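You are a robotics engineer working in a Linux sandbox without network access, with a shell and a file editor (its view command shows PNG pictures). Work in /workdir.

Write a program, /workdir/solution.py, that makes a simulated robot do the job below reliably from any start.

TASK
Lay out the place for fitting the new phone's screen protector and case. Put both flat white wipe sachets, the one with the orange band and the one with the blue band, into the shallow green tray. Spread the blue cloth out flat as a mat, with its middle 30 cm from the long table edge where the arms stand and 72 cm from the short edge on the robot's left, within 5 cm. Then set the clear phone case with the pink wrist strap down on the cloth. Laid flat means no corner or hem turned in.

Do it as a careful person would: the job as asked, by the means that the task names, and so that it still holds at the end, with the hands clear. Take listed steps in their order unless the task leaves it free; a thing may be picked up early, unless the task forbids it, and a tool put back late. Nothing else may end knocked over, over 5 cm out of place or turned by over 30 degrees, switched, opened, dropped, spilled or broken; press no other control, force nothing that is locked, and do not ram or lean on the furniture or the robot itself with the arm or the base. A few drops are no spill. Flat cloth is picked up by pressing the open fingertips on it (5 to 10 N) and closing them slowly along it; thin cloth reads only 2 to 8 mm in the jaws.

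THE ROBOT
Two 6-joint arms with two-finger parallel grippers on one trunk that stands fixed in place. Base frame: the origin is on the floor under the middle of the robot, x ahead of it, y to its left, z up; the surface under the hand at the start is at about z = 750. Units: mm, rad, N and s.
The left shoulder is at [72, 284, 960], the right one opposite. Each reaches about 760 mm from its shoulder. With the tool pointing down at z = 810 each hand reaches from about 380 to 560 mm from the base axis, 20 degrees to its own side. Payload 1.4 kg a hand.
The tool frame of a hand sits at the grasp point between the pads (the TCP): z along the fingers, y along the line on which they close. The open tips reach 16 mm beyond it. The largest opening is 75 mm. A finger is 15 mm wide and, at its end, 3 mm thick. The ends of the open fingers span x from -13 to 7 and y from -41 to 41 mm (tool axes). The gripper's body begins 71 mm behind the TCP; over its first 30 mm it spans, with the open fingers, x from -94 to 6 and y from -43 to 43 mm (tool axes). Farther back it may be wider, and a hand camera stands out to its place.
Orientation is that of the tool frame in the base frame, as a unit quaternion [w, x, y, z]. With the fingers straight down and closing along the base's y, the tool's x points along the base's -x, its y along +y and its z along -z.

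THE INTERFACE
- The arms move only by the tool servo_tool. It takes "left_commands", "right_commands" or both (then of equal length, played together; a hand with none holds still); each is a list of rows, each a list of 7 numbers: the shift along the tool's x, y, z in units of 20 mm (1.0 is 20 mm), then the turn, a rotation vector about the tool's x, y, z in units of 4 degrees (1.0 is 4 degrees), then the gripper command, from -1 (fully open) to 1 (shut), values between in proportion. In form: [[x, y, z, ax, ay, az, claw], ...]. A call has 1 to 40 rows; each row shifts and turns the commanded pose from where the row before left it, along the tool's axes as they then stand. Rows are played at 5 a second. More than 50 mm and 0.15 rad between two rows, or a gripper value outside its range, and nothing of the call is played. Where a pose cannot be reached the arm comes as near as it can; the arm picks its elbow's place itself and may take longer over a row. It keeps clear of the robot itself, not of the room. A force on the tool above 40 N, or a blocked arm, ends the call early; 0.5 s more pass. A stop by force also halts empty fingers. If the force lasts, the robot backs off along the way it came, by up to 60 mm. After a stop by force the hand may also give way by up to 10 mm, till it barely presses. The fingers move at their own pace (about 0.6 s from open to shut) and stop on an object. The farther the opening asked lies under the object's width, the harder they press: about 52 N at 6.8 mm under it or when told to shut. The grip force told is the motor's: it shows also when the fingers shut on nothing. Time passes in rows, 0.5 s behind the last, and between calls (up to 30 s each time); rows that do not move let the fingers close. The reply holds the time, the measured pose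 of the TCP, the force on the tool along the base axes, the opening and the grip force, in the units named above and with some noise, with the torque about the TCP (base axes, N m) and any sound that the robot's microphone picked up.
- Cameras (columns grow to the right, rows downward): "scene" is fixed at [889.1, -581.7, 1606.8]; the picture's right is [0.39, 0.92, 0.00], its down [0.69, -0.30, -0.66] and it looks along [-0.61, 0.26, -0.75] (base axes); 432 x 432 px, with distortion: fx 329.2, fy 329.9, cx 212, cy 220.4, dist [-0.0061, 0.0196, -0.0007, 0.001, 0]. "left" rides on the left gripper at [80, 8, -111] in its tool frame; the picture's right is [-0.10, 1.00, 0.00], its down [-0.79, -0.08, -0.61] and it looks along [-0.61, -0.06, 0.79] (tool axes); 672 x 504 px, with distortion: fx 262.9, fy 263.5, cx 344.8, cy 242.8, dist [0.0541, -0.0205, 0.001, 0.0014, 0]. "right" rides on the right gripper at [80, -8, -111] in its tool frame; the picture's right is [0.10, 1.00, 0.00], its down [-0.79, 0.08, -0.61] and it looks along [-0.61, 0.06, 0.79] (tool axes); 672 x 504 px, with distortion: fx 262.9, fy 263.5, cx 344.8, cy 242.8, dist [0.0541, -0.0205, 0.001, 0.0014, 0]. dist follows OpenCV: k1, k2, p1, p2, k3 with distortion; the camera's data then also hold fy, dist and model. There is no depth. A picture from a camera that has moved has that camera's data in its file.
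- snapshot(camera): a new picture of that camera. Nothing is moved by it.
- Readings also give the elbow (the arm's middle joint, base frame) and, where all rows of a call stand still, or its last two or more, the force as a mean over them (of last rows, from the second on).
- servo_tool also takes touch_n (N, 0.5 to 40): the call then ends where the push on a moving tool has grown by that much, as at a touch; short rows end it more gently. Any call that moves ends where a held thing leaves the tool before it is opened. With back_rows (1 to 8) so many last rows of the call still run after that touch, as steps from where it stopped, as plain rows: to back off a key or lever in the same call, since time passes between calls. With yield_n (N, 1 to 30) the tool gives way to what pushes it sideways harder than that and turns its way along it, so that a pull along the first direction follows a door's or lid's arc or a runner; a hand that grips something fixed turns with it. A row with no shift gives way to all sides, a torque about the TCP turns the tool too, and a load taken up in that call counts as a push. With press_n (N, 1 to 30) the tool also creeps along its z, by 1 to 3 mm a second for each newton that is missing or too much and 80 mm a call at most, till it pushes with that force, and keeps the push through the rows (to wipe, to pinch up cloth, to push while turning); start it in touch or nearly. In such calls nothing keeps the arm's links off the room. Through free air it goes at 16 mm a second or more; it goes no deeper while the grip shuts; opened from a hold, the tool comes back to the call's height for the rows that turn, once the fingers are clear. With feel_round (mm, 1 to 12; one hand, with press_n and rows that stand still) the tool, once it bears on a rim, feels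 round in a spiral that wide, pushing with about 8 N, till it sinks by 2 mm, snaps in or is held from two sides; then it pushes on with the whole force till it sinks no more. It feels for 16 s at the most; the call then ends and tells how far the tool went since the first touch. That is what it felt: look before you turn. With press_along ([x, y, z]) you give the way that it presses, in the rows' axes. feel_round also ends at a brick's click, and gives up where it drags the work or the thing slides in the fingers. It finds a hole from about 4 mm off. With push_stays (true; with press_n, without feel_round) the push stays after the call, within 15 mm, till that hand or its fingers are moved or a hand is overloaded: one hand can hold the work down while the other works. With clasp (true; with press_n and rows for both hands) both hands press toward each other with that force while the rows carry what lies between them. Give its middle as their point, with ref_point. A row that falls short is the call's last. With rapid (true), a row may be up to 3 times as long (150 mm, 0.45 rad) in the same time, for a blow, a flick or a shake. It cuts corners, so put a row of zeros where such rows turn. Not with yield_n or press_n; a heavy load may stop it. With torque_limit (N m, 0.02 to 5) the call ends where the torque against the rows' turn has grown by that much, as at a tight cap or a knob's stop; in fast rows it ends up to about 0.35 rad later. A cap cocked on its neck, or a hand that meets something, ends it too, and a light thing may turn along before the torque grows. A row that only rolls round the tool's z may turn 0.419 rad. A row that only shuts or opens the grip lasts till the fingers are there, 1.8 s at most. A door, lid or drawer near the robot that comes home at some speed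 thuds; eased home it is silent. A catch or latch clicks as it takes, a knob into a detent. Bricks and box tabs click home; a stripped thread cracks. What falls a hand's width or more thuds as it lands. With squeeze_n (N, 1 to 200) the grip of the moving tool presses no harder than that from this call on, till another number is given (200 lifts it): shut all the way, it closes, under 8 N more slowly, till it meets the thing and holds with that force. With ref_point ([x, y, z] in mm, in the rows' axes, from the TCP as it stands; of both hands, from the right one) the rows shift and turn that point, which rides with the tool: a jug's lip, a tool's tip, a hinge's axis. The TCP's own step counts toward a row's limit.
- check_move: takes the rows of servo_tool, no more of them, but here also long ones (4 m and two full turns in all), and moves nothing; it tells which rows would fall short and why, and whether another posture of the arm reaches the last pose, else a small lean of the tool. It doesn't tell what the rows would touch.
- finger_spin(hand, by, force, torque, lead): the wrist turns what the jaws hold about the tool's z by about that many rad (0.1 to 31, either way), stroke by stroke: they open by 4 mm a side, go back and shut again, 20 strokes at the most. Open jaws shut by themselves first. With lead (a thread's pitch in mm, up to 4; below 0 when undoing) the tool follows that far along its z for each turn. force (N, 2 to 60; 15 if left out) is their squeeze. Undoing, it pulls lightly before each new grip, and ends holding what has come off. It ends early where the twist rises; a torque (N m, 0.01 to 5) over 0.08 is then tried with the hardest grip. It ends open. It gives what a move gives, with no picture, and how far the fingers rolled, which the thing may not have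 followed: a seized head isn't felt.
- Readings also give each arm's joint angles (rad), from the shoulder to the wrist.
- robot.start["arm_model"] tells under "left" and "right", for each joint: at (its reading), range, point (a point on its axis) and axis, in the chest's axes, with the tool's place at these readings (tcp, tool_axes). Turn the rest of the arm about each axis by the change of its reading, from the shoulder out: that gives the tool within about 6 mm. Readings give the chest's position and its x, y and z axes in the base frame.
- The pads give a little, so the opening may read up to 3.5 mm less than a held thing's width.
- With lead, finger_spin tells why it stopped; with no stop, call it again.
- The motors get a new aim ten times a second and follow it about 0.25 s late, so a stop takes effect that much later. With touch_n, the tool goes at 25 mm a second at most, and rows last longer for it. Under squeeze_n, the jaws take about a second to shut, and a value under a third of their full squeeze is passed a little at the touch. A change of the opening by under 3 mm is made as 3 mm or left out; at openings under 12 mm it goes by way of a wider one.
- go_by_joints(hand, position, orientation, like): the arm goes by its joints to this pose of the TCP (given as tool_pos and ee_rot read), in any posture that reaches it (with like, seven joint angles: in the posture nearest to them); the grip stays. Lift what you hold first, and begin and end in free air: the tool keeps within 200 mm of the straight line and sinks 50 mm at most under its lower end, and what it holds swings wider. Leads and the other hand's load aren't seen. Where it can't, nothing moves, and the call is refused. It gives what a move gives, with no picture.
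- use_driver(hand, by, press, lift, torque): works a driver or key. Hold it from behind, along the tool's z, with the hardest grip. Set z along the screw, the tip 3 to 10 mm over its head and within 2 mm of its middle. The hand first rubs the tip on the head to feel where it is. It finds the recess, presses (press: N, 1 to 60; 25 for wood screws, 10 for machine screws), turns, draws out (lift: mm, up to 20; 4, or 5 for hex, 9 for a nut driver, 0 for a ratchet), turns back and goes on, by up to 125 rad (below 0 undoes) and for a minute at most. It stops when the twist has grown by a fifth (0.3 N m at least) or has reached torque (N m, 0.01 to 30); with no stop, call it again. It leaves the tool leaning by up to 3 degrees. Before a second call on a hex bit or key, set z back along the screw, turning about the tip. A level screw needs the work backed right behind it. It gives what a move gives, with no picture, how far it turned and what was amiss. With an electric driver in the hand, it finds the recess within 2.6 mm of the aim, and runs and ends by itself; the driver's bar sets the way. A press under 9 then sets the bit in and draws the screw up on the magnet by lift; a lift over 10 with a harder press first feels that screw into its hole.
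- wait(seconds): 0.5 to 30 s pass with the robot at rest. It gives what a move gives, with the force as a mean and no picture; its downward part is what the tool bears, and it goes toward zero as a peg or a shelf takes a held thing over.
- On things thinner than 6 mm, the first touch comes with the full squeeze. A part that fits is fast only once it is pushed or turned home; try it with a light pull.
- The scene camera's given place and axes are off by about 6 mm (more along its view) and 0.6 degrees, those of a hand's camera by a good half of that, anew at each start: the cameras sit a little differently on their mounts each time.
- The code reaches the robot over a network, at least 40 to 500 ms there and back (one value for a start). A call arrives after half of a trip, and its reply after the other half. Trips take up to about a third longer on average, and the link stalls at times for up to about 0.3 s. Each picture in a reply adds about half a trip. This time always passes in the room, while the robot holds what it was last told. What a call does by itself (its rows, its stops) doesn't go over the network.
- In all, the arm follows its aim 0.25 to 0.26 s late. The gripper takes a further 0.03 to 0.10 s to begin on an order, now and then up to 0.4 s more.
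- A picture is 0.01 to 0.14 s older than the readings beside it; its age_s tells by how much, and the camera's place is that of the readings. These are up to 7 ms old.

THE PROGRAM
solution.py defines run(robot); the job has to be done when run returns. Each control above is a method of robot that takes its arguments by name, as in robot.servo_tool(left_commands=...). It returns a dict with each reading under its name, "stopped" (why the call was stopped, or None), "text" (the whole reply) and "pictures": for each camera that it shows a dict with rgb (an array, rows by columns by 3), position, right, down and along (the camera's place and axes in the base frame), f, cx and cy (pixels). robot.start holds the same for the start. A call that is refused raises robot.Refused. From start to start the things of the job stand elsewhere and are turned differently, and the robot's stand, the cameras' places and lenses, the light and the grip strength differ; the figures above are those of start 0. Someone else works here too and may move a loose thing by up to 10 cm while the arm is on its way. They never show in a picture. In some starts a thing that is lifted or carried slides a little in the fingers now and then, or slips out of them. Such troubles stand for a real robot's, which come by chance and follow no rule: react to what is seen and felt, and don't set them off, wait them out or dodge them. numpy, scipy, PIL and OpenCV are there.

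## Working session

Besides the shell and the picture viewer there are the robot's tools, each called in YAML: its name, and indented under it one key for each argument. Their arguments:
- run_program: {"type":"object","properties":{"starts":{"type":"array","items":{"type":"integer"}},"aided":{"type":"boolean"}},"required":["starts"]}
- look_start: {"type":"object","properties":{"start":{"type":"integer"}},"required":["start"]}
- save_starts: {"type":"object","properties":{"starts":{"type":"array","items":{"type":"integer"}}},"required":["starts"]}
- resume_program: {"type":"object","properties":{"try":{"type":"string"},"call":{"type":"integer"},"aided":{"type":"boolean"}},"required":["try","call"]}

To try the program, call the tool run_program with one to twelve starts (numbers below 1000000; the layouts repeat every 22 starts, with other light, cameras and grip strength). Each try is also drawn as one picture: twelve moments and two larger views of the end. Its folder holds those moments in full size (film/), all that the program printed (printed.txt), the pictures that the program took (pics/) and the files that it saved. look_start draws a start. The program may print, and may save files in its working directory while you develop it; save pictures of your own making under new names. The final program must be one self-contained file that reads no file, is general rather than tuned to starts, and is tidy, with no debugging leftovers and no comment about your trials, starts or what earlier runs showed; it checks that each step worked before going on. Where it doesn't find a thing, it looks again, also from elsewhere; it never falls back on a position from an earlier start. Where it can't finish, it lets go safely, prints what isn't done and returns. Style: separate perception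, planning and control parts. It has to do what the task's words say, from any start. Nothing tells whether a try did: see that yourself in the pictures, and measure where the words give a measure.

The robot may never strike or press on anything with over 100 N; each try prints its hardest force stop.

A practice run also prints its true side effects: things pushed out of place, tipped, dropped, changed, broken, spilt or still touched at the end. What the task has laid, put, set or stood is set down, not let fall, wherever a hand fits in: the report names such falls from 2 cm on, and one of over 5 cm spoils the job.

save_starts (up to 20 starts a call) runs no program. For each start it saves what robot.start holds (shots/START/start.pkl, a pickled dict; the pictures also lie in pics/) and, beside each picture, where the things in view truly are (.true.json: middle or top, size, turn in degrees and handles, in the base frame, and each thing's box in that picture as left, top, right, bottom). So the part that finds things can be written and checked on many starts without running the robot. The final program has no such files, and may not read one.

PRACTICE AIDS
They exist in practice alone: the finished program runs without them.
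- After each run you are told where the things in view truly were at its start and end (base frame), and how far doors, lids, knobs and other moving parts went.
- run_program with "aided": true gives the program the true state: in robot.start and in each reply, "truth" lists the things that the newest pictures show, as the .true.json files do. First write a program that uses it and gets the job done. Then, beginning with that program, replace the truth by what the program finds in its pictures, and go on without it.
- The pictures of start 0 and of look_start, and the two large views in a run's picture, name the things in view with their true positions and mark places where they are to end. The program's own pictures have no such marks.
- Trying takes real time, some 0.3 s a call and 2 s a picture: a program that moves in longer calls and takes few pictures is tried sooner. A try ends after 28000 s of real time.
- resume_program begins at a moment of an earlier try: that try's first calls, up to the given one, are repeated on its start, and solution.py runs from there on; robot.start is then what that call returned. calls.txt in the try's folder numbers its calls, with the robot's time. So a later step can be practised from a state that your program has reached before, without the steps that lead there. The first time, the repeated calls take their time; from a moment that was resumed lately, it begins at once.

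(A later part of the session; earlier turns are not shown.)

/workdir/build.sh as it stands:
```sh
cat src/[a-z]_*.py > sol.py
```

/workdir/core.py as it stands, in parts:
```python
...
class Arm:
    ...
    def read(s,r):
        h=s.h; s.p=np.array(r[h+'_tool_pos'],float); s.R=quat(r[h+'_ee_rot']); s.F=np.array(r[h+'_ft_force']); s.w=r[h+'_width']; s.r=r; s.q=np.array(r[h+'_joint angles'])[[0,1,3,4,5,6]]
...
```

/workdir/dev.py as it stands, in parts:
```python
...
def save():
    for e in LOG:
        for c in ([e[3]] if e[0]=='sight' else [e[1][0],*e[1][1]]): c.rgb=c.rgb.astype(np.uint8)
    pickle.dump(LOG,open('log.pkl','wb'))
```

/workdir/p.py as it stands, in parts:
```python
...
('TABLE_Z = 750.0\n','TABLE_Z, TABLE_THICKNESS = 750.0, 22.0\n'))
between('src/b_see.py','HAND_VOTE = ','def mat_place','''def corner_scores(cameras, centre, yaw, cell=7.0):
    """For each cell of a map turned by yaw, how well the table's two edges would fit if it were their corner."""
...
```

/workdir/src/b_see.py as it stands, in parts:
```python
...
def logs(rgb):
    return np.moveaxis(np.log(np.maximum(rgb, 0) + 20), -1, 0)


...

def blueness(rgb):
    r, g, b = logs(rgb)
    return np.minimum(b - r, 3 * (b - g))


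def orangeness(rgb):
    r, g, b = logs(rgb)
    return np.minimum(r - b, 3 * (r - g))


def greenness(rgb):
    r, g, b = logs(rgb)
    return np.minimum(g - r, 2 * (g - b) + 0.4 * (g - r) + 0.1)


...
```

run_program:
  starts: [2214,3036,3054,3002,3021,3004,3018,3027,3010,3003]
  aided: false

```text
start 2214: the program ran to its end; ended at 364 s after 171 calls; force stops 0; side effects: none; picture: runs/046_start2214/film.png
truly, at the start (base frame, mm): dry wipe sachet middle [253.0, 444.0, 751.0], turned 80.0 degrees; fitting tray middle [373.0, 348.0, 756.0], turned 24.0 degrees; wet wipe sachet middle [281.0, 160.0, 751.0], turned -137.0 degrees; microfibre cloth middle [354.0, -2.0, 751.0], its own corners [[272.0, 68.0, 751.0], [284.0, -79.0, 751.0], [431.0, -71.0, 751.0], [419.0, 76.0, 751.0]], 100% lying open; clear middle patch top [500.0, -170.0, 750.0], turned -90.0 degrees; clear phone case middle [572.0, 434.0, 758.0], turned -133.0 degrees; screen protector middle [536.0, 454.0, 751.0], turned -170.0 degrees; backing film middle [540.0, 455.0, 751.0], turned -170.0 degrees; wrist strap middle [643.0, 303.0, 754.0]; paper sleeve middle [534.0, 469.0, 752.0]; strap collar middle [647.0, 358.0, 756.0], turned to -0.8 degrees (shut -95.0, open 95.0); new phone middle [682.0, 126.0, 755.0], turned -90.0 degrees; trapezium card middle [336.0, -391.0, 750.0], turned -86.0 degrees; card holder middle [461.0, -357.0, 752.0], turned -92.0 degrees; triangle card middle [419.0, -381.0, 751.0], turned -54.0 degrees; star card middle [359.0, -413.0, 751.0], turned -90.0 degrees
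truly, at the end (base frame, mm): dry wipe sachet middle [356.0, 375.0, 755.0], turned 114.0 degrees; fitting tray middle [373.0, 348.0, 756.0], turned 24.0 degrees; wet wipe sachet middle [390.0, 316.0, 755.0], turned -65.0 degrees; microfibre cloth middle [497.0, -165.0, 750.0], its own corners [[422.0, -88.0, 751.0], [420.0, -236.0, 751.0], [568.0, -240.0, 751.0], [569.0, -93.0, 751.0]], 100% lying open; clear middle patch top [500.0, -170.0, 750.0], turned -90.0 degrees; clear phone case middle [500.0, -163.0, 756.0], turned 77.0 degrees; trapezium card middle [336.0, -391.0, 750.0], turned -86.0 degrees; star card middle [359.0, -413.0, 751.0], turned -90.0 degrees; circle card middle [400.0, -403.0, 750.0], turned -90.0 degrees; triangle card middle [419.0, -381.0, 751.0], turned -54.0 degrees; square card middle [300.0, -508.0, 750.0], turned -80.0 degrees; card holder middle [461.0, -357.0, 752.0], turned -92.0 degrees; strap collar middle [393.0, -148.0, 756.0], turned to 1.0 degrees (shut -95.0, open 95.0); wrist strap middle [345.0, -124.0, 754.0]; clear wrapper middle [433.0, -483.0, 752.0]; screen protector middle [536.0, 454.0, 752.0], turned -171.0 degrees
truly, parts that move: strap collar turns from -95 (shut) to 95 (open) degrees: -0.8 at the start, -10.5 to 91.8 on the way, 1 at the end; new phone power key slides from 0 (shut) to 1 (open) mm: -0 at the start, -0 to -0 on the way, -0 at the end; new phone volume down key slides from 0 (shut) to 1 (open) mm: -0 at the start, -0 to -0 on the way, -0 at the end; new phone volume up key slides from 0 (shut) to 1 (open) mm: -0 at the start, -0 to -0 on the way, -0 at the end; strap ring turns from -55 (shut) to 105 (open) degrees: 0.1 at the start, -10.8 to 43.6 on the way, 39.7 at the end
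Setback: the left hand was stopped: stopped in row 7 (left hand): the held thing left the tool; the commanded pose is now the measured one
Setback: the left hand was stopped: stopped in row 1 (left hand): the held thing left the tool; the commanded pose is now the measured one
The job is done.

start 3036: the program ran to its end; ended at 341 s after 179 calls; force stops 0; side effects: none; picture: runs/046_start3036/film.png
truly, at the start (base frame, mm): dry wipe sachet middle [372.0, 95.0, 751.0], turned 150.0 degrees; fitting tray middle [465.0, -35.0, 756.0], turned 143.0 degrees; wet wipe sachet middle [301.0, -40.0, 751.0], turned 33.0 degrees; microfibre cloth middle [178.0, -252.0, 751.0], its own corners [[170.0, -144.0, 751.0], [74.0, -256.0, 751.0], [184.0, -355.0, 751.0], [280.0, -243.0, 751.0]], 100% lying open; clear middle patch top [163.0, -474.0, 750.0], turned -135.0 degrees; clear phone case middle [641.0, -98.0, 758.0], turned -178.0 degrees; new phone middle [501.0, -393.0, 755.0], turned -135.0 degrees; felt squeegee middle [406.0, -597.0, 753.0], turned -123.0 degrees; screen protector middle [630.0, -58.0, 751.0], turned 145.0 degrees; backing film middle [632.0, -60.0, 751.0], turned 145.0 degrees; paper sleeve middle [638.0, -46.0, 752.0]; wrist strap middle [598.0, -240.0, 754.0]; card holder middle [3.0, -579.0, 752.0], turned -137.0 degrees; strap collar middle [640.0, -204.0, 756.0], turned to -0.8 degrees (shut -95.0, open 95.0)
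truly, at the end (base frame, mm): dry wipe sachet middle [444.0, -77.0, 755.0], turned 145.0 degrees; fitting tray middle [463.0, -38.0, 756.0], turned 144.0 degrees; wet wipe sachet middle [486.0, -5.0, 755.0], turned 54.0 degrees; microfibre cloth middle [154.0, -484.0, 751.0], its own corners [[171.0, -378.0, 751.0], [52.0, -465.0, 751.0], [136.0, -586.0, 751.0], [252.0, -496.0, 751.0]], 100% lying open; clear middle patch top [163.0, -474.0, 750.0], turned -135.0 degrees; clear phone case middle [166.0, -490.0, 756.0], turned -58.0 degrees; strap collar middle [255.0, -427.0, 756.0], turned to 0.9 degrees (shut -95.0, open 95.0); strap ring middle [239.0, -439.0, 756.0], turned to 29.6 degrees (shut -55.0, open 105.0); wrist strap middle [307.0, -420.0, 754.0]; new phone middle [501.0, -393.0, 755.0], turned -135.0 degrees; felt squeegee middle [406.0, -597.0, 753.0], turned -123.0 degrees
truly, parts that move: strap collar turns from -95 (shut) to 95 (open) degrees: -0.8 at the start, -4 to 91.5 on the way, 0.9 at the end; strap ring turns from -55 (shut) to 105 (open) degrees: 0.1 at the start, 0.1 to 37.7 on the way, 29.6 at the end; new phone power key slides from 0 (shut) to 1 (open) mm: -0 at the start, -0 to -0 on the way, -0 at the end; new phone volume down key slides from 0 (shut) to 1 (open) mm: -0 at the start, -0 to -0 on the way, -0 at the end; new phone volume up key slides from 0 (shut) to 1 (open) mm: -0 at the start, -0 to -0 on the way, -0 at the end
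The job is done.

start 3054: the program ran to its end; ended at 325 s after 188 calls; force stops 0; side effects: none; picture: runs/046_start3054/film.png
truly, at the start (base frame, mm): dry wipe sachet middle [272.0, 274.0, 751.0], turned 67.0 degrees; fitting tray middle [407.0, 162.0, 756.0], turned -173.0 degrees; wet wipe sachet middle [298.0, 102.0, 751.0], turned 64.0 degrees; microfibre cloth middle [354.0, -102.0, 751.0], its own corners [[272.0, -32.0, 751.0], [284.0, -179.0, 751.0], [431.0, -171.0, 751.0], [419.0, -24.0, 751.0]], 100% lying open; clear middle patch top [500.0, -270.0, 750.0], turned -90.0 degrees; clear phone case middle [572.0, 334.0, 758.0], turned -133.0 degrees; screen protector middle [536.0, 354.0, 751.0], turned -170.0 degrees; backing film middle [540.0, 355.0, 751.0], turned -170.0 degrees; paper sleeve middle [534.0, 369.0, 752.0]; wrist strap middle [643.0, 203.0, 754.0]; strap collar middle [647.0, 258.0, 756.0], turned to -0.8 degrees (shut -95.0, open 95.0)
truly, at the end (base frame, mm): dry wipe sachet middle [405.0, 199.0, 755.0], turned 97.0 degrees; fitting tray middle [407.0, 162.0, 756.0], turned -173.0 degrees; wet wipe sachet middle [412.0, 121.0, 755.0], turned 97.0 degrees; microfibre cloth middle [504.0, -288.0, 750.0], its own corners [[425.0, -215.0, 751.0], [433.0, -363.0, 751.0], [580.0, -357.0, 751.0], [569.0, -210.0, 751.0]], 100% lying open; clear middle patch top [500.0, -270.0, 750.0], turned -90.0 degrees; clear phone case middle [507.0, -287.0, 756.0], turned 70.0 degrees; wrist strap middle [355.0, -240.0, 754.0]; strap collar middle [402.0, -263.0, 756.0], turned to 1.0 degrees (shut -95.0, open 95.0); trapezium card middle [336.0, -491.0, 750.0], turned -86.0 degrees; star card middle [359.0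, -513.0, 751.0], turned -90.0 degrees; triangle card middle [419.0, -481.0, 751.0], turned -54.0 degrees; circle card middle [400.0, -503.0, 750.0], turned -90.0 degrees; card holder middle [461.0, -457.0, 752.0], turned -92.0 degrees; paper sleeve middle [534.0, 370.0, 753.0]; screen protector middle [537.0, 355.0, 752.0], turned -170.0 degrees; backing film middle [540.0, 355.0, 752.0], turned -170.0 degrees
truly, parts that move: strap collar turns from -95 (shut) to 95 (open) degrees: -0.8 at the start, -0.8 to 90.8 on the way, 1 at the end; strap ring turns from -55 (shut) to 105 (open) degrees: 0.1 at the start, -5.5 to 52.2 on the way, 50.4 at the end; new phone power key slides from 0 (shut) to 1 (open) mm: -0 at the start, -0 to -0 on the way, -0 at the end; new phone volume down key slides from 0 (shut) to 1 (open) mm: -0 at the start, -0 to -0 on the way, -0 at the end; new phone volume up key slides from 0 (shut) to 1 (open) mm: -0 at the start, -0 to -0 on the way, -0 at the end
The job is done.

start 3002: the program ran to its end; ended at 301 s after 198 calls; force stops 0; side effects: none; picture: runs/046_start3002/film.png
truly, at the start (base frame, mm): dry wipe sachet middle [267.0, 245.0, 751.0], turned -102.0 degrees; fitting tray middle [386.0, 256.0, 756.0], turned 169.0 degrees; wet wipe sachet middle [266.0, 138.0, 751.0], turned 104.0 degrees; microfibre cloth middle [354.0, -102.0, 751.0], its own corners [[272.0, -32.0, 751.0], [284.0, -179.0, 751.0], [431.0, -171.0, 751.0], [419.0, -24.0, 751.0]], 100% lying open; clear middle patch top [500.0, -270.0, 750.0], turned -90.0 degrees; clear phone case middle [572.0, 334.0, 758.0], turned -133.0 degrees; screen protector middle [536.0, 354.0, 751.0], turned -170.0 degrees; backing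 film middle [540.0, 355.0, 751.0], turned -170.0 degrees; paper sleeve middle [534.0, 369.0, 752.0]; wrist strap middle [643.0, 203.0, 754.0]; strap collar middle [647.0, 258.0, 756.0], turned to -0.8 degrees (shut -95.0, open 95.0); trapezium card middle [336.0, -491.0, 750.0], turned -86.0 degrees; card holder middle [461.0, -457.0, 752.0], turned -92.0 degrees; triangle card middle [419.0, -481.0, 751.0], turned -54.0 degrees; new phone middle [682.0, 26.0, 755.0], turned -90.0 degrees; circle card middle [400.0, -503.0, 750.0], turned -90.0 degrees
truly, at the end (base frame, mm): dry wipe sachet middle [384.0, 224.0, 755.0], turned -101.0 degrees; fitting tray middle [387.0, 266.0, 756.0], turned 169.0 degrees; wet wipe sachet middle [399.0, 305.0, 755.0], turned 79.0 degrees; microfibre cloth middle [497.0, -261.0, 750.0], its own corners [[415.0, -192.0, 751.0], [429.0, -339.0, 751.0], [576.0, -328.0, 751.0], [562.0, -182.0, 751.0]], 100% lying open; clear middle patch top [500.0, -270.0, 750.0], turned -90.0 degrees; clear phone case middle [495.0, -263.0, 756.0], turned 61.0 degrees; strap collar middle [396.0, -218.0, 756.0], turned to 1.0 degrees (shut -95.0, open 95.0); wrist strap middle [357.0, -181.0, 754.0]; strap ring middle [415.0, -223.0, 756.0], turned to 38.2 degrees (shut -55.0, open 105.0); trapezium card middle [336.0, -491.0, 750.0], turned -86.0 degrees; star card middle [359.0, -513.0, 751.0], turned -90.0 degrees; triangle card middle [419.0, -481.0, 751.0], turned -54.0 degrees; circle card middle [400.0, -503.0, 750.0], turned -90.0 degrees; card holder middle [461.0, -457.0, 752.0], turned -92.0 degrees; paper sleeve middle [533.0, 368.0, 753.0]; square card middle [300.0, -608.0, 750.0], turned -80.0 degrees
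truly, parts that move: strap collar turns from -95 (shut) to 95 (open) degrees: -0.8 at the start, -12.5 to 91.4 on the way, 1 at the end; strap ring turns from -55 (shut) to 105 (open) degrees: 0.1 at the start, -24.2 to 75.4 on the way, 38.2 at the end
Setback: the right hand was stopped: stopped in row 5 (right hand): the held thing left the tool; the commanded pose is now the measured one
The job is done.

start 3021: the program ran to its end; ended at 332 s after 209 calls; force stops 0; side effects: none; picture: runs/046_start3021/film.png
truly, at the start (base frame, mm): dry wipe sachet middle [479.0, 57.0, 751.0], turned 3.0 degrees; fitting tray middle [486.0, -83.0, 756.0], turned 132.0 degrees; wet wipe sachet middle [358.0, -164.0, 751.0], turned -37.0 degrees; microfibre cloth middle [284.0, -287.0, 751.0], its own corners [[276.0, -179.0, 751.0], [180.0, -291.0, 751.0], [290.0, -390.0, 751.0], [386.0, -278.0, 751.0]], 100% lying open; clear middle patch top [269.0, -509.0, 750.0], turned -135.0 degrees; clear phone case middle [747.0, -133.0, 758.0], turned -178.0 degrees; card holder middle [109.0, -614.0, 752.0], turned -137.0 degrees; felt squeegee middle [512.0, -632.0, 753.0], turned -123.0 degrees; new phone middle [607.0, -429.0, 755.0], turned -135.0 degrees; triangle card middle [63.0, -601.0, 751.0], turned -99.0 degrees
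truly, at the end (base frame, mm): dry wipe sachet middle [461.0, -107.0, 755.0], turned 42.0 degrees; fitting tray middle [488.0, -81.0, 756.0], turned 131.0 degrees; wet wipe sachet middle [515.0, -62.0, 755.0], turned 41.0 degrees; microfibre cloth middle [260.0, -489.0, 750.0], its own corners [[250.0, -382.0, 751.0], [157.0, -496.0, 751.0], [269.0, -592.0, 751.0], [361.0, -477.0, 751.0]], 100% lying open; clear middle patch top [269.0, -509.0, 750.0], turned -135.0 degrees; clear phone case middle [253.0, -493.0, 756.0], turned -45.0 degrees; strap collar middle [327.0, -413.0, 756.0], turned to 1.0 degrees (shut -95.0, open 95.0); wrist strap middle [377.0, -397.0, 754.0]; card holder middle [109.0, -614.0, 752.0], turned -137.0 degrees
truly, parts that move: strap collar turns from -95 (shut) to 95 (open) degrees: -0.8 at the start, -2 to 91.5 on the way, 1 at the end; strap ring turns from -55 (shut) to 105 (open) degrees: 0.1 at the start, -33.2 to 34.5 on the way, 25.5 at the end; new phone power key slides from 0 (shut) to 1 (open) mm: -0 at the start, -0 to -0 on the way, -0 at the end; new phone volume down key slides from 0 (shut) to 1 (open) mm: -0 at the start, -0 to -0 on the way, -0 at the end; new phone volume up key slides from 0 (shut) to 1 (open) mm: -0 at the start, -0 to -0 on the way, -0 at the end
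Setback: the case is not seen on the cloth
The job is done.

start 3004: the program ran to its end; ended at 293 s after 172 calls; force stops 0; side effects: none; picture: runs/046_start3004/film.png
truly, at the start (base frame, mm): dry wipe sachet middle [343.0, 353.0, 751.0], turned 87.0 degrees; fitting tray middle [449.0, 176.0, 756.0], turned 101.0 degrees; wet wipe sachet middle [239.0, 182.0, 751.0], turned -85.0 degrees; microfibre cloth middle [354.0, -52.0, 751.0], its own corners [[272.0, 18.0, 751.0], [284.0, -129.0, 751.0], [431.0, -121.0, 751.0], [419.0, 26.0, 751.0]], 100% lying open; clear middle patch top [500.0, -220.0, 750.0], turned -90.0 degrees; clear phone case middle [572.0, 384.0, 758.0], turned -133.0 degrees; screen protector middle [536.0, 404.0, 751.0], turned -170.0 degrees; backing film middle [540.0, 405.0, 751.0], turned -170.0 degrees; wrist strap middle [643.0, 253.0, 754.0]; paper sleeve middle [534.0, 419.0, 752.0]
truly, at the end (base frame, mm): dry wipe sachet middle [414.0, 171.0, 755.0], turned 11.0 degrees; fitting tray middle [455.0, 178.0, 756.0], turned 101.0 degrees; wet wipe sachet middle [493.0, 185.0, 755.0], turned -168.0 degrees; microfibre cloth middle [498.0, -220.0, 750.0], its own corners [[415.0, -151.0, 751.0], [430.0, -298.0, 751.0], [577.0, -287.0, 751.0], [562.0, -140.0, 751.0]], 100% lying open; clear middle patch top [500.0, -220.0, 750.0], turned -90.0 degrees; clear phone case middle [493.0, -221.0, 756.0], turned 70.0 degrees; trapezium card middle [336.0, -441.0, 750.0], turned -86.0 degrees; star card middle [359.0, -463.0, 751.0], turned -90.0 degrees; strap collar middle [389.0, -195.0, 756.0], turned to 1.0 degrees (shut -95.0, open 95.0); wrist strap middle [345.0, -167.0, 754.0]; circle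 card middle [400.0, -453.0, 750.0], turned -90.0 degrees; triangle card middle [419.0, -431.0, 751.0], turned -54.0 degrees; strap ring middle [408.0, -195.0, 756.0], turned to 44.3 degrees (shut -55.0, open 105.0); card holder middle [461.0, -407.0, 752.0], turned -92.0 degrees; square card middle [300.0, -558.0, 750.0], turned -80.0 degrees; clear wrapper middle [433.0, -533.0, 752.0]
truly, parts that move: strap collar turns from -95 (shut) to 95 (open) degrees: -0.8 at the start, -11.8 to 90.8 on the way, 1 at the end; strap ring turns from -55 (shut) to 105 (open) degrees: 0.1 at the start, -2 to 44.9 on the way, 44.3 at the end; new phone power key slides from 0 (shut) to 1 (open) mm: -0 at the start, -0 to -0 on the way, -0 at the end; new phone volume down key slides from 0 (shut) to 1 (open) mm: -0 at the start, -0 to -0 on the way, -0 at the end
The job is done.

start 3018: the program ran to its end; ended at 289 s after 150 calls; force stops 0; side effects: none; picture: runs/046_start3018/film.png
truly, at the start (base frame, mm): dry wipe sachet middle [329.0, 86.0, 751.0], turned -56.0 degrees; fitting tray middle [502.0, 62.0, 756.0], turned 48.0 degrees; wet wipe sachet middle [359.0, 0.0, 751.0], turned 111.0 degrees; microfibre cloth middle [213.0, -216.0, 751.0], its own corners [[206.0, -109.0, 751.0], [110.0, -221.0, 751.0], [219.0, -319.0, 751.0], [315.0, -207.0, 751.0]], 100% lying open; clear middle patch top [198.0, -438.0, 750.0], turned -135.0 degrees; clear phone case middle [676.0, -62.0, 758.0], turned -178.0 degrees; card holder middle [39.0, -543.0, 752.0], turned -137.0 degrees; new phone middle [536.0, -358.0, 755.0], turned -135.0 degrees; felt squeegee middle [442.0, -562.0, 753.0], turned -123.0 degrees; triangle card middle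 [-8.0, -531.0, 751.0], turned -99.0 degrees; screen protector middle [665.0, -22.0, 751.0], turned 145.0 degrees; backing film middle [668.0, -25.0, 751.0], turned 145.0 degrees; paper sleeve middle [674.0, -10.0, 752.0]
truly, at the end (base frame, mm): dry wipe sachet middle [477.0, 81.0, 755.0], turned 48.0 degrees; fitting tray middle [505.0, 61.0, 756.0], turned 48.0 degrees; wet wipe sachet middle [534.0, 36.0, 755.0], turned 49.0 degrees; microfibre cloth middle [214.0, -441.0, 750.0], its own corners [[211.0, -334.0, 750.0], [110.0, -442.0, 751.0], [216.0, -545.0, 751.0], [316.0, -436.0, 751.0]], 100% lying open; clear middle patch top [198.0, -438.0, 750.0], turned -135.0 degrees; clear phone case middle [216.0, -442.0, 756.0], turned 2.0 degrees; strap collar middle [209.0, -334.0, 757.0], turned to -0.6 degrees (shut -95.0, open 95.0); wrist strap middle [235.0, -289.0, 754.0]; new phone middle [536.0, -358.0, 755.0], turned -135.0 degrees; felt squeegee middle [442.0, -562.0, 753.0], turned -123.0 degrees; card holder middle [39.0, -543.0, 752.0], turned -137.0 degrees; triangle card middle [-8.0, -531.0, 751.0], turned -99.0 degrees
truly, parts that move: strap collar turns from -95 (shut) to 95 (open) degrees: -0.8 at the start, -1.8 to 91.6 on the way, -0.6 at the end; strap ring turns from -55 (shut) to 105 (open) degrees: 0.1 at the start, -32.7 to 28.8 on the way, 22.3 at the end; new phone power key slides from 0 (shut) to 1 (open) mm: -0 at the start, -0 to -0 on the way, -0 at the end; new phone volume down key slides from 0 (shut) to 1 (open) mm: -0 at the start, -0 to -0 on the way, -0 at the end; new phone volume up key slides from 0 (shut) to 1 (open) mm: -0 at the start, -0 to -0 on the way, -0 at the end
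The job is done.

start 3027: the program ran to its end; ended at 370 s after 216 calls; force stops 0; side effects: none; picture: runs/046_start3027/film.png
truly, at the start (base frame, mm): dry wipe sachet middle [346.0, -37.0, 751.0], turned 132.0 degrees; fitting tray middle [525.0, -95.0, 756.0], turned 116.0 degrees; wet wipe sachet middle [334.0, -145.0, 751.0], turned -18.0 degrees; microfibre cloth middle [249.0, -322.0, 751.0], its own corners [[241.0, -215.0, 751.0], [145.0, -327.0, 751.0], [254.0, -425.0, 751.0], [350.0, -313.0, 751.0]], 100% lying open; clear middle patch top [233.0, -544.0, 750.0], turned -135.0 degrees; clear phone case middle [711.0, -169.0, 758.0], turned -178.0 degrees; new phone middle [571.0, -464.0, 755.0], turned -135.0 degrees; felt squeegee middle [477.0, -668.0, 753.0], turned -123.0 degrees; card holder middle [74.0, -649.0, 752.0], turned -137.0 degrees; triangle card middle [27.0, -637.0, 751.0], turned -99.0 degrees; circle card middle [-2.0, -639.0, 750.0], turned -135.0 degrees; trapezium card middle [-39.0, -585.0, 750.0], turned -130.0 degrees; star card middle [-38.0, -617.0, 751.0], turned -135.0 degrees
truly, at the end (base frame, mm): dry wipe sachet middle [501.0, -112.0, 755.0], turned 118.0 degrees; fitting tray middle [524.0, -99.0, 756.0], turned 118.0 degrees; wet wipe sachet middle [548.0, -83.0, 755.0], turned 29.0 degrees; microfibre cloth middle [237.0, -539.0, 750.0], its own corners [[241.0, -431.0, 750.0], [134.0, -533.0, 751.0], [233.0, -642.0, 751.0], [340.0, -540.0, 751.0]], 100% lying open; clear middle patch top [233.0, -544.0, 750.0], turned -135.0 degrees; clear phone case middle [246.0, -539.0, 756.0], turned -3.0 degrees; wrist strap middle [262.0, -383.0, 754.0]; strap collar middle [243.0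, -431.0, 757.0], turned to -0.5 degrees (shut -95.0, open 95.0)
truly, parts that move: strap collar turns from -95 (shut) to 95 (open) degrees: -0.8 at the start, -1.8 to 86.1 on the way, -0.5 at the end; strap ring turns from -55 (shut) to 105 (open) degrees: 0.1 at the start, -32.6 to 39.8 on the way, 39 at the end; new phone power key slides from 0 (shut) to 1 (open) mm: -0 at the start, -0 to -0 on the way, -0 at the end; new phone volume down key slides from 0 (shut) to 1 (open) mm: -0 at the start, -0 to -0 on the way, -0 at the end; new phone volume up key slides from 0 (shut) to 1 (open) mm: -0 at the start, -0 to -0 on the way, -0 at the end
Setback: the right hand was stopped: stopped in row 8 (right hand): the held thing left the tool; the commanded pose is now the measured one
Setback: the right hand was stopped: stopped in row 4 (right hand): the held thing left the tool; the commanded pose is now the measured one
The job is done.

start 3010: the program ran to its end; ended at 496 s after 257 calls; force stops 0; side effects: none; picture: runs/046_start3010/film.png
truly, at the start (base frame, mm): dry wipe sachet middle [272.0, 274.0, 751.0], turned 67.0 degrees; fitting tray middle [407.0, 162.0, 756.0], turned -173.0 degrees; wet wipe sachet middle [298.0, 102.0, 751.0], turned 64.0 degrees; microfibre cloth middle [354.0, -102.0, 751.0], its own corners [[272.0, -32.0, 751.0], [284.0, -179.0, 751.0], [431.0, -171.0, 751.0], [419.0, -24.0, 751.0]], 100% lying open; clear middle patch top [500.0, -270.0, 750.0], turned -90.0 degrees; clear phone case middle [572.0, 334.0, 758.0], turned -133.0 degrees; screen protector middle [536.0, 354.0, 751.0], turned -170.0 degrees; backing film middle [540.0, 355.0, 751.0], turned -170.0 degrees; paper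 sleeve middle [534.0, 369.0, 752.0]; wrist strap middle [643.0, 203.0, 754.0]; strap collar middle [647.0, 258.0, 756.0], turned to -0.8 degrees (shut -95.0, open 95.0); trapezium card middle [336.0, -491.0, 750.0], turned -86.0 degrees; card holder middle [461.0, -457.0, 752.0], turned -92.0 degrees; triangle card middle [419.0, -481.0, 751.0], turned -54.0 degrees; new phone middle [682.0, 26.0, 755.0], turned -90.0 degrees
truly, at the end (base frame, mm): dry wipe sachet middle [406.0, 204.0, 755.0], turned 97.0 degrees; fitting tray middle [406.0, 169.0, 756.0], turned -173.0 degrees; wet wipe sachet middle [416.0, 129.0, 755.0], turned 7.0 degrees; microfibre cloth middle [504.0, -255.0, 750.0], its own corners [[423.0, -184.0, 751.0], [433.0, -331.0, 751.0], [580.0, -324.0, 751.0], [570.0, -177.0, 751.0]], 100% lying open; clear middle patch top [500.0, -270.0, 750.0], turned -90.0 degrees; clear phone case middle [502.0, -259.0, 756.0], turned 71.0 degrees; wrist strap middle [352.0, -208.0, 754.0]; strap collar middle [397.0, -234.0, 756.0], turned to 1.0 degrees (shut -95.0, open 95.0); trapezium card middle [336.0, -491.0, 750.0], turned -86.0 degrees; star card middle [359.0, -513.0, 751.0], turned -90.0 degrees; triangle card middle [419.0, -481.0, 751.0], turned -54.0 degrees; circle card middle [400.0, -503.0, 750.0], turned -90.0 degrees; card holder middle [461.0, -457.0, 752.0], turned -92.0 degrees; paper sleeve middle [533.0, 369.0, 753.0]; screen protector middle [536.0, 354.0, 752.0], turned -171.0 degrees; backing film middle [539.0, 354.0, 752.0], turned -171.0 degrees
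truly, parts that move: strap collar turns from -95 (shut) to 95 (open) degrees: -0.8 at the start, -21.9 to 88 on the way, 1 at the end; strap ring turns from -55 (shut) to 105 (open) degrees: 0.1 at the start, -3.5 to 46.3 on the way, 46 at the end; new phone power key slides from 0 (shut) to 1 (open) mm: -0 at the start, -0 to -0 on the way, -0 at the end; new phone volume down key slides from 0 (shut) to 1 (open) mm: -0 at the start, -0 to -0 on the way, -0 at the end
Setback: the sachet with the blue band is not where it was expected
Setback: the sachet with the blue band is not where it was expected
Setback: the sachet with the blue band is not where it was expected
Setback: the sachet with the blue band is not where it was expected
Setback: the sachet with the blue band is not where it was expected
The job is done.

start 3003: the program ran to its end; ended at 359 s after 250 calls; force stops 0; side effects: none; picture: runs/046_start3003/film.png
truly, at the start (base frame, mm): dry wipe sachet middle [247.0, 445.0, 751.0], turned 93.0 degrees; fitting tray middle [354.0, 357.0, 756.0], turned -170.0 degrees; wet wipe sachet middle [256.0, 112.0, 751.0], turned 79.0 degrees; microfibre cloth middle [304.0, -2.0, 751.0], its own corners [[222.0, 69.0, 751.0], [234.0, -79.0, 751.0], [381.0, -71.0, 751.0], [369.0, 76.0, 751.0]], 100% lying open; clear middle patch top [450.0, -170.0, 750.0], turned -90.0 degrees; clear phone case middle [522.0, 434.0, 758.0], turned -133.0 degrees; screen protector middle [486.0, 454.0, 751.0], turned -170.0 degrees; backing film middle [490.0, 455.0, 751.0], turned -170.0 degrees; paper sleeve middle [484.0, 469.0, 752.0]; wrist strap middle [593.0, 303.0, 754.0]; strap collar middle [597.0, 358.0, 756.0], turned to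 -0.8 degrees (shut -95.0, open 95.0); trapezium card middle [286.0, -391.0, 750.0], turned -85.0 degrees; card holder middle [412.0, -357.0, 752.0], turned -92.0 degrees; triangle card middle [370.0, -381.0, 751.0], turned -54.0 degrees; new phone middle [632.0, 126.0, 755.0], turned -90.0 degrees; circle card middle [350.0, -403.0, 750.0], turned -90.0 degrees
truly, at the end (base frame, mm): dry wipe sachet middle [373.0, 291.0, 755.0], turned 96.0 degrees; fitting tray middle [362.0, 325.0, 756.0], turned -170.0 degrees; wet wipe sachet middle [366.0, 365.0, 755.0], turned -168.0 degrees; microfibre cloth middle [461.0, -182.0, 751.0], its own corners [[372.0, -121.0, 751.0], [400.0, -266.0, 751.0], [545.0, -242.0, 751.0], [517.0, -97.0, 751.0]], 100% lying open; clear middle patch top [450.0, -170.0, 750.0], turned -90.0 degrees; clear phone case middle [463.0, -186.0, 756.0], turned 16.0 degrees; trapezium card middle [286.0, -391.0, 750.0], turned -85.0 degrees; star card middle [310.0, -413.0, 751.0], turned -90.0 degrees; circle card middle [350.0, -403.0, 750.0], turned -90.0 degrees; triangle card middle [370.0, -381.0, 751.0], turned -54.0 degrees; card holder middle [412.0, -357.0, 752.0], turned -92.0 degrees; square card middle [250.0, -508.0, 750.0], turned -80.0 degrees; clear wrapper middle [383.0, -483.0, 752.0]; screen protector middle [486.0, 454.0, 752.0], turned -170.0 degrees; backing film middle [490.0, 455.0, 752.0], turned -170.0 degrees; paper sleeve middle [484.0, 469.0, 753.0]
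truly, parts that move: strap collar turns from -95 (shut) to 95 (open) degrees: -0.8 at the start, -12.5 to 91.3 on the way, 0.9 at the end; strap ring turns from -55 (shut) to 105 (open) degrees: 0.1 at the start, -24.6 to 50.6 on the way, 39.5 at the end; new phone power key slides from 0 (shut) to 1 (open) mm: -0 at the start, -0 to -0 on the way, -0 at the end
Setback: the left hand was stopped: stopped in row 35 (left hand): the held thing left the tool; the commanded pose is now the measured one
Setback: the sachet with the blue band was not gripped
Setback: the sachet with the blue band was not gripped
The job is done.
```

```bash
cd /workdir && cat > /tmp/mm.py <<'E'
import sys,glob,os
from PIL import Image, ImageDraw
d=sys.argv[1]; lo,hi=int(sys.argv[2]),int(sys.argv[3]); out=sys.argv[4]
fs=[f for f in sorted(glob.glob(d+'/pics/*.png')) if lo<=int(os.path.basename(f)[:3])<=hi][:16]
W,H=320,240
im=Image.new('RGB',(W*4,H*((len(fs)+3)//4)))
for i,f in enumerate(fs):
    a=Image.open(f).convert('RGB'); a.thumbnail((W,H)); im.paste(a,(W*(i%4),H*(i//4)))
    ImageDraw.Draw(im).text((W*(i%4)+4,H*(i//4)+4),os.path.basename(f),fill=(255,255,0))
im.save(out)
E
for s in 3010 3003; do ls runs/046_start$s/pics | grep png | tr '\n' ' ' | sed 's/.png//g'; echo; done; python /tmp/mm.py runs/046_start3010 55 150 /tmp/a.png; python /tmp/mm.py runs/046_start3003 55 200 /tmp/b.png
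```

```text
000_left 000_right 000_scene 004_scene 008_left 012_left 016_left 018_scene 023_left 028_left 033_left 045_left 057_left 060_scene 065_left 067_scene 071_left 075_left 078_scene 081_left 086_left 091_right 097_left 099_scene 102_left 106_left 111_right 117_left 119_scene 122_left 126_left 131_right 136_left 139_scene 142_left 146_left 150_left 155_left 166_left 178_left 180_scene 184_right 188_right 200_scene 204_right 208_right 214_scene 215_scene 216_scene 220_left 224_left 246_scene 250_right 254_right 258_right 273_right 284_right 288_left 290_scene 293_right 
000_left 000_right 000_scene 003_scene 007_left 010_left 014_left 016_scene 021_left 026_left 032_left 038_left 049_left 062_left 067_left 071_left 083_scene 087_left 094_left 113_scene 117_left 123_left 140_scene 144_left 148_left 159_left 171_left 173_scene 177_right 183_right 193_scene 197_right 201_right 207_scene 208_scene 209_scene 213_left 217_left 238_scene 242_right 246_right 260_right 272_right 277_left 281_right 
```

View /tmp/a.png

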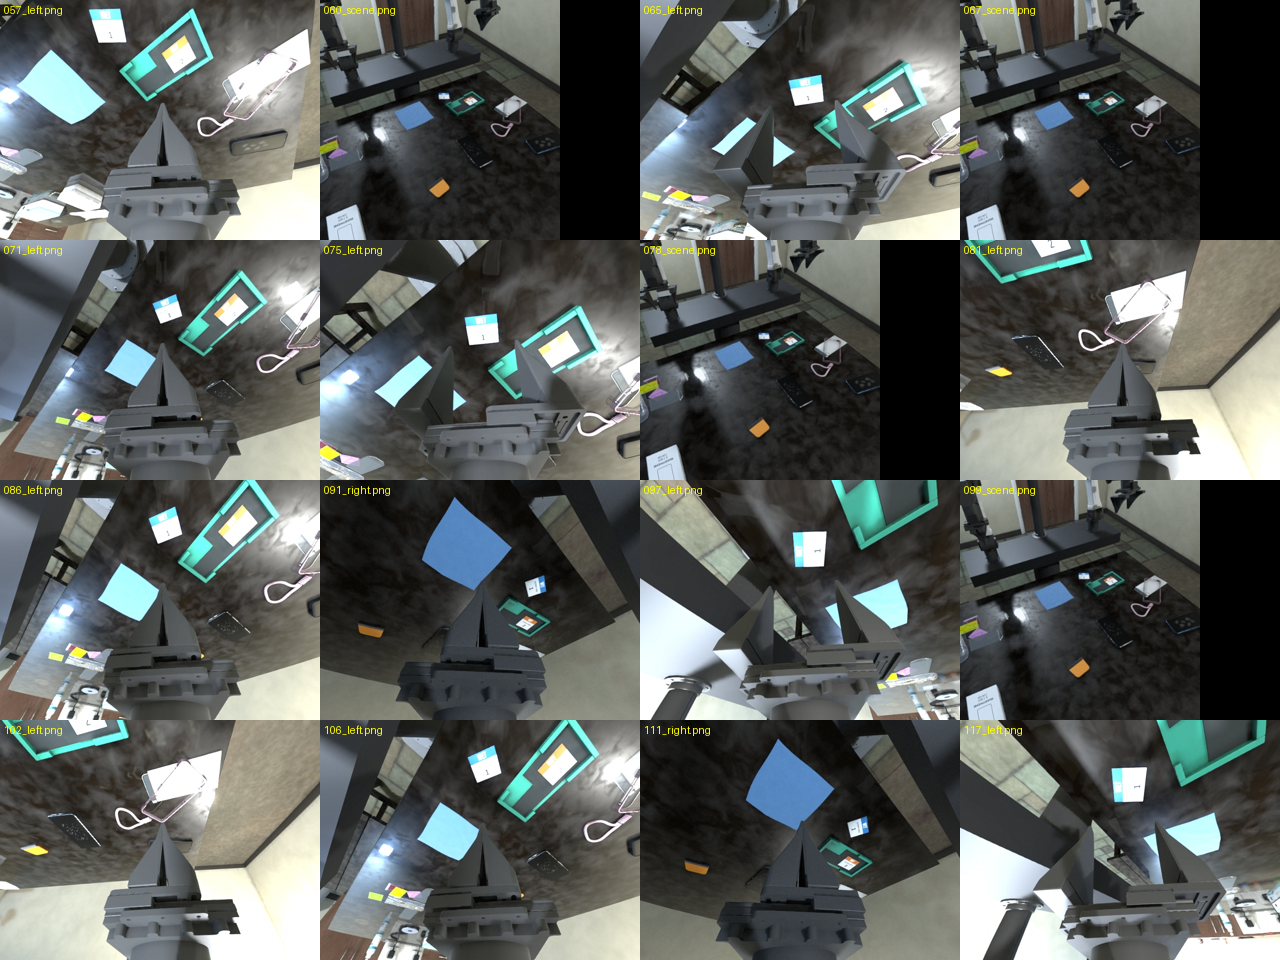

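View /tmp/b.png

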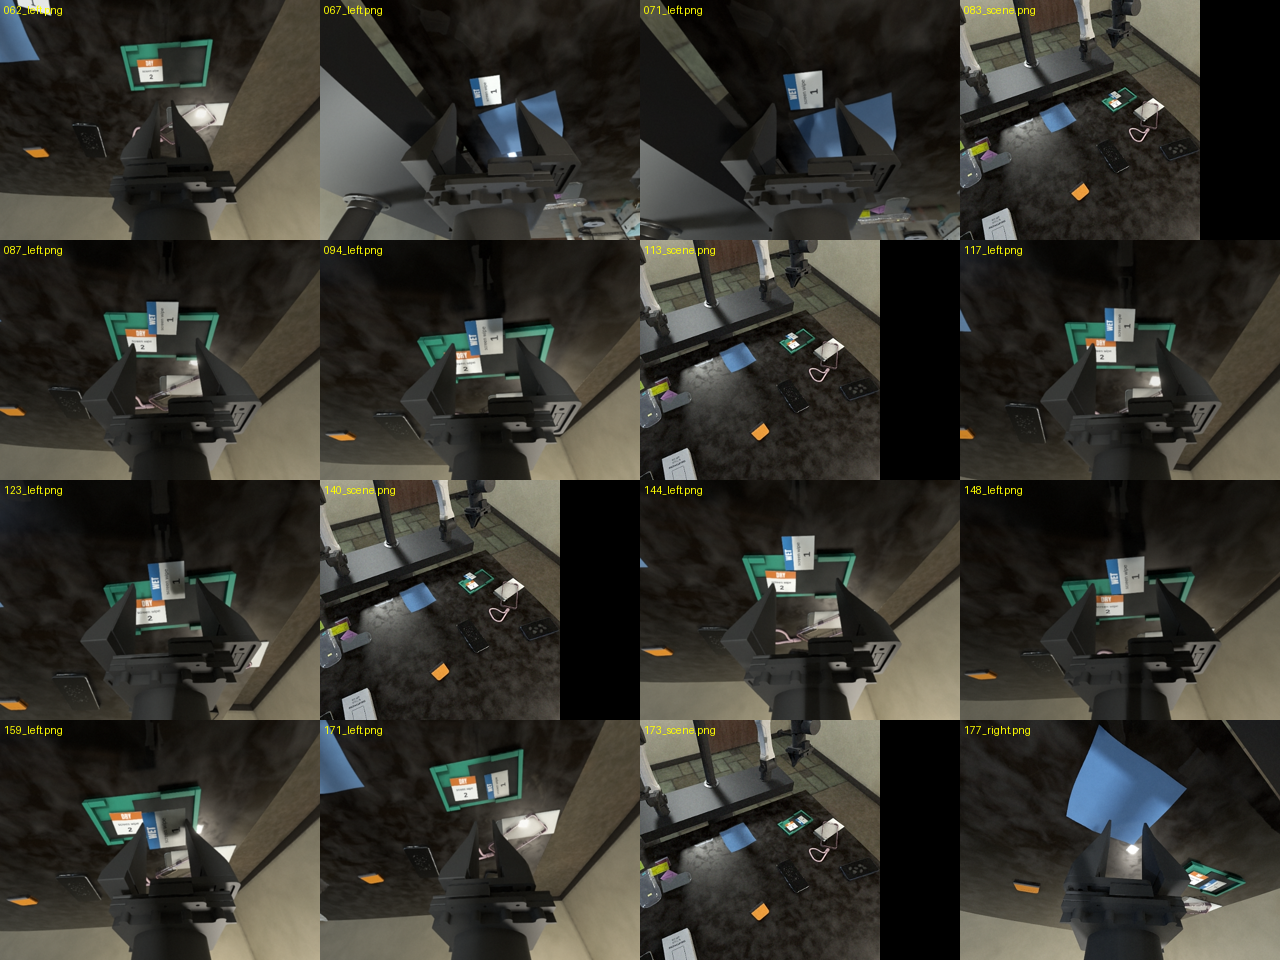

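```bash
cd /workdir && python - <<'E'
def sub(path,a,b):
    s=open(path).read(); assert s.count(a)==1,(path,a,s.count(a)); open(path,'w').write(s.replace(a,b))
sub('src/b_see.py','''def blueness(rgb):
    r, g, b = logs(rgb)
    return np.minimum(b - r, 3 * (b - g))
''','''def clipped(channel):
    """Where a colour channel is overexposed, and so is truly brighter than it reads."""
    return np.clip((channel - 235) / 15, 0, 1)


def blueness(rgb):
    r, g, b = logs(rgb)
    return np.minimum(b - r, 3 * (b - g) + 0.5 * clipped(rgb[..., 2]))
''')
sub('src/b_see.py','''    return np.minimum(r - b, 3 * (r - g))
''','''    return np.minimum(r - b, 3 * (r - g) + 0.5 * clipped(rgb[..., 0]))
''')
E
sh build.sh; python - <<'E'
from PIL import Image; import numpy as np,sys
sys.path.insert(0,'/workdir'); import sol
a=np.array(Image.open('/workdir/runs/046_start3010/pics/097_left.png').convert('RGB')).astype(float)
for n,p in (('band',a[115:170,325:348]),('cloth',a[235:265,500:545]),('tray',a[40:100,450:500])):
    p=p.reshape(-1,3); print(n,np.median(p,0),np.percentile(sol.blueness(p),70).round(2),np.percentile(sol.greenness(p),50).round(2))
E
grep -n "^def grip_width" -A75 sol.py; cat wrapper.py | head -50
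```

```text
band [195. 255. 255.] 0.5 0.18
cloth [183. 255. 255.] 0.31 0.22
tray [ 76.  194.5 170. ] -0.35 0.66
760:def grip_width(tool, sachet):
761-    return 2 * SACHET_HALF[int(abs(wrap(tool[3] - sachet[2], np.pi)) < np.pi / 4)]
762-
763-
764-def slot_options(chain, tray, others):
765-    """Where a hand can set a sachet into the tray, beside the other sachets, as (cost, tool pose)."""
766-    for along, quarter, lean in itertools.product((-38, 38), range(4), np.array([-12, 0, 12, 22, 30]) * DEG):
767-        tool = np.array([*to_world(tray, [0, along]), TABLE_Z + 4, tray[2] + quarter * np.pi / 2, lean, 0])
768-        overlap = sum(max(0, 68 - distance(tool, other)) / 3 for other in others)
769-        cost = chain.strain(tool) + 2.5 * (quarter % 2) + overlap
770-        if np.isfinite(cost):
771-            yield cost, tool
772-
773-
774-def tipping_cost(pick, place):
775-    """A sachet tips with the hand, so the hand should lean alike at both ends."""
776-    change = abs(place[4] - pick[4])
777-    return (change / (10 * DEG)) ** 2 if change < 26 * DEG else np.inf
778-
779-
780-def sachet_options(chain, sachet, tray, other_sachets, things, corner):
781-    """Ways to take a sachet by two opposite edges and set it into the tray, as (cost, [pick, place])."""
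782-    rim, slots = to_world(sachet, WET.outline[:, :2]), list(slot_options(chain, tray, other_sachets))
783-    for lean, quarter in itertools.product(np.array([-24, -12, 0, 12, 22, 30]) * DEG, range(4)):
784-        pick = np.array([*sachet[:2], TABLE_Z, sachet[2] + quarter * np.pi / 2, lean, 0])
785-        cramped = np.clip(10 - room(fingertips(pick, OPEN), things, corner), 0, 30) / 2
786-        cost = chain.strain(pick) + 0.5 * (quarter % 2) + cramped + 10 * hidden_share(at_height(pick, 25), rim)
787-        yield from ((cost + more + tipping_cost(pick, place), [pick, place]) for more, place in slots)
788-
789-
790-def slide_options(chain, kind, pose, goal, opening, things, corner):
791-    """Ways to slide a flat thing to a goal under the fingertips, as (cost, [start, waypoint, end])."""
792-    spots = np.array(list(itertools.product((0, -0.4, 0.4, -0.68, 0.68), repeat=2))) * kind.half
793-
794-    def slides(yaw, lean):
795-        for spot in sorted(spots, key=np.linalg.norm):
796-            start = np.array([*to_world(pose, spot), TABLE_Z, yaw, lean, 0])
797-            end = np.array([*(start[:2] + goal - pose[:2]), *start[2:]])
798-            tips = fingertips(start, opening)
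799-            if (gap(pose, kind.half, tips).max() <= 0 and room(tips, things, corner) >= 3
800-                    and np.isfinite(chain.strain(start)) and np.isfinite(chain.strain(end))):
801-                yield np.linalg.norm(spot) / 12 + chain.strain(start) + chain.strain(end) / 2, start, end
802-    for yaw, lean in itertools.product(np.arange(-90, 91, 30) * DEG, np.array([-28, -15, 0, 15, 28]) * DEG):
803-        for cost, start, end in itertools.islice(slides(yaw, lean), 2):
804-            middle = (chain.to_polar(start) + chain.to_polar(end)) / 2
805-            for bulge in (0, 50, 100):
806-                waypoint = chain.from_polar(middle + [bulge, 0, 0, 0, 0, 0])
807-                path = chain.route(start, waypoint) + chain.route(waypoint, end)
808-                tight = max(0, 20 - min(map(chain.clearance, path))) / 4
809-                yield cost + bulge / 50 + tight, [start, waypoint, end]
810-
811-
812-def free_places(chains, sachet, tray, things, corner):
813-    """Places near a sachet that is out of reach from which it could be put into the tray, as (cost, place)."""
814-    for way, length in itertools.product(np.arange(0, 360, 30) * DEG, (40, 80)):
815-        pose = sachet + [*(length * heading(way)), 0]
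816-        if room(to_world(pose, WET.outline[:, :2]), things, corner) > 5:
817-            onward = [cost for chain in chains for cost, _ in sachet_options(chain, pose, tray, [], things, corner)]
818-            yield min(onward, default=np.inf) + length / 40, pose[:2]
819-
820-
821-def wall_grip(case, wall, along, way, forwards, inwards=0.0):
822-    """The tool pose that pinches a long wall of the case.
823-
824-    Far from the arm, the fingers lean into the case; the lower one then comes down on the table.
825-    """
826-    point = to_world(case, [wall * (CASE_HALF[0] - 4 * np.sin(inwards)), along])
827-    height = CASE_OPENING / 2 * np.sin(inwards)
828-    return np.array([*point, TABLE_Z + height, case[2] + way * np.pi / 2, forwards, wall * way * inwards])
829-
830-
831-def wall_spots(case, covered):
832-    """The best place to pinch on each long wall, as (cost, wall, along).
833-
834-    Near the strap its weight is borne best; over paper or cloth the outer finger would pinch that up too.
835-    """
import sys; sys.path.insert(0,'/workdir')
from dev import *
def run(robot):
    robot=install(robot)
    try: sol.run(robot)
    except Exception: traceback.print_exc(file=sys.stdout)
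    save()
```

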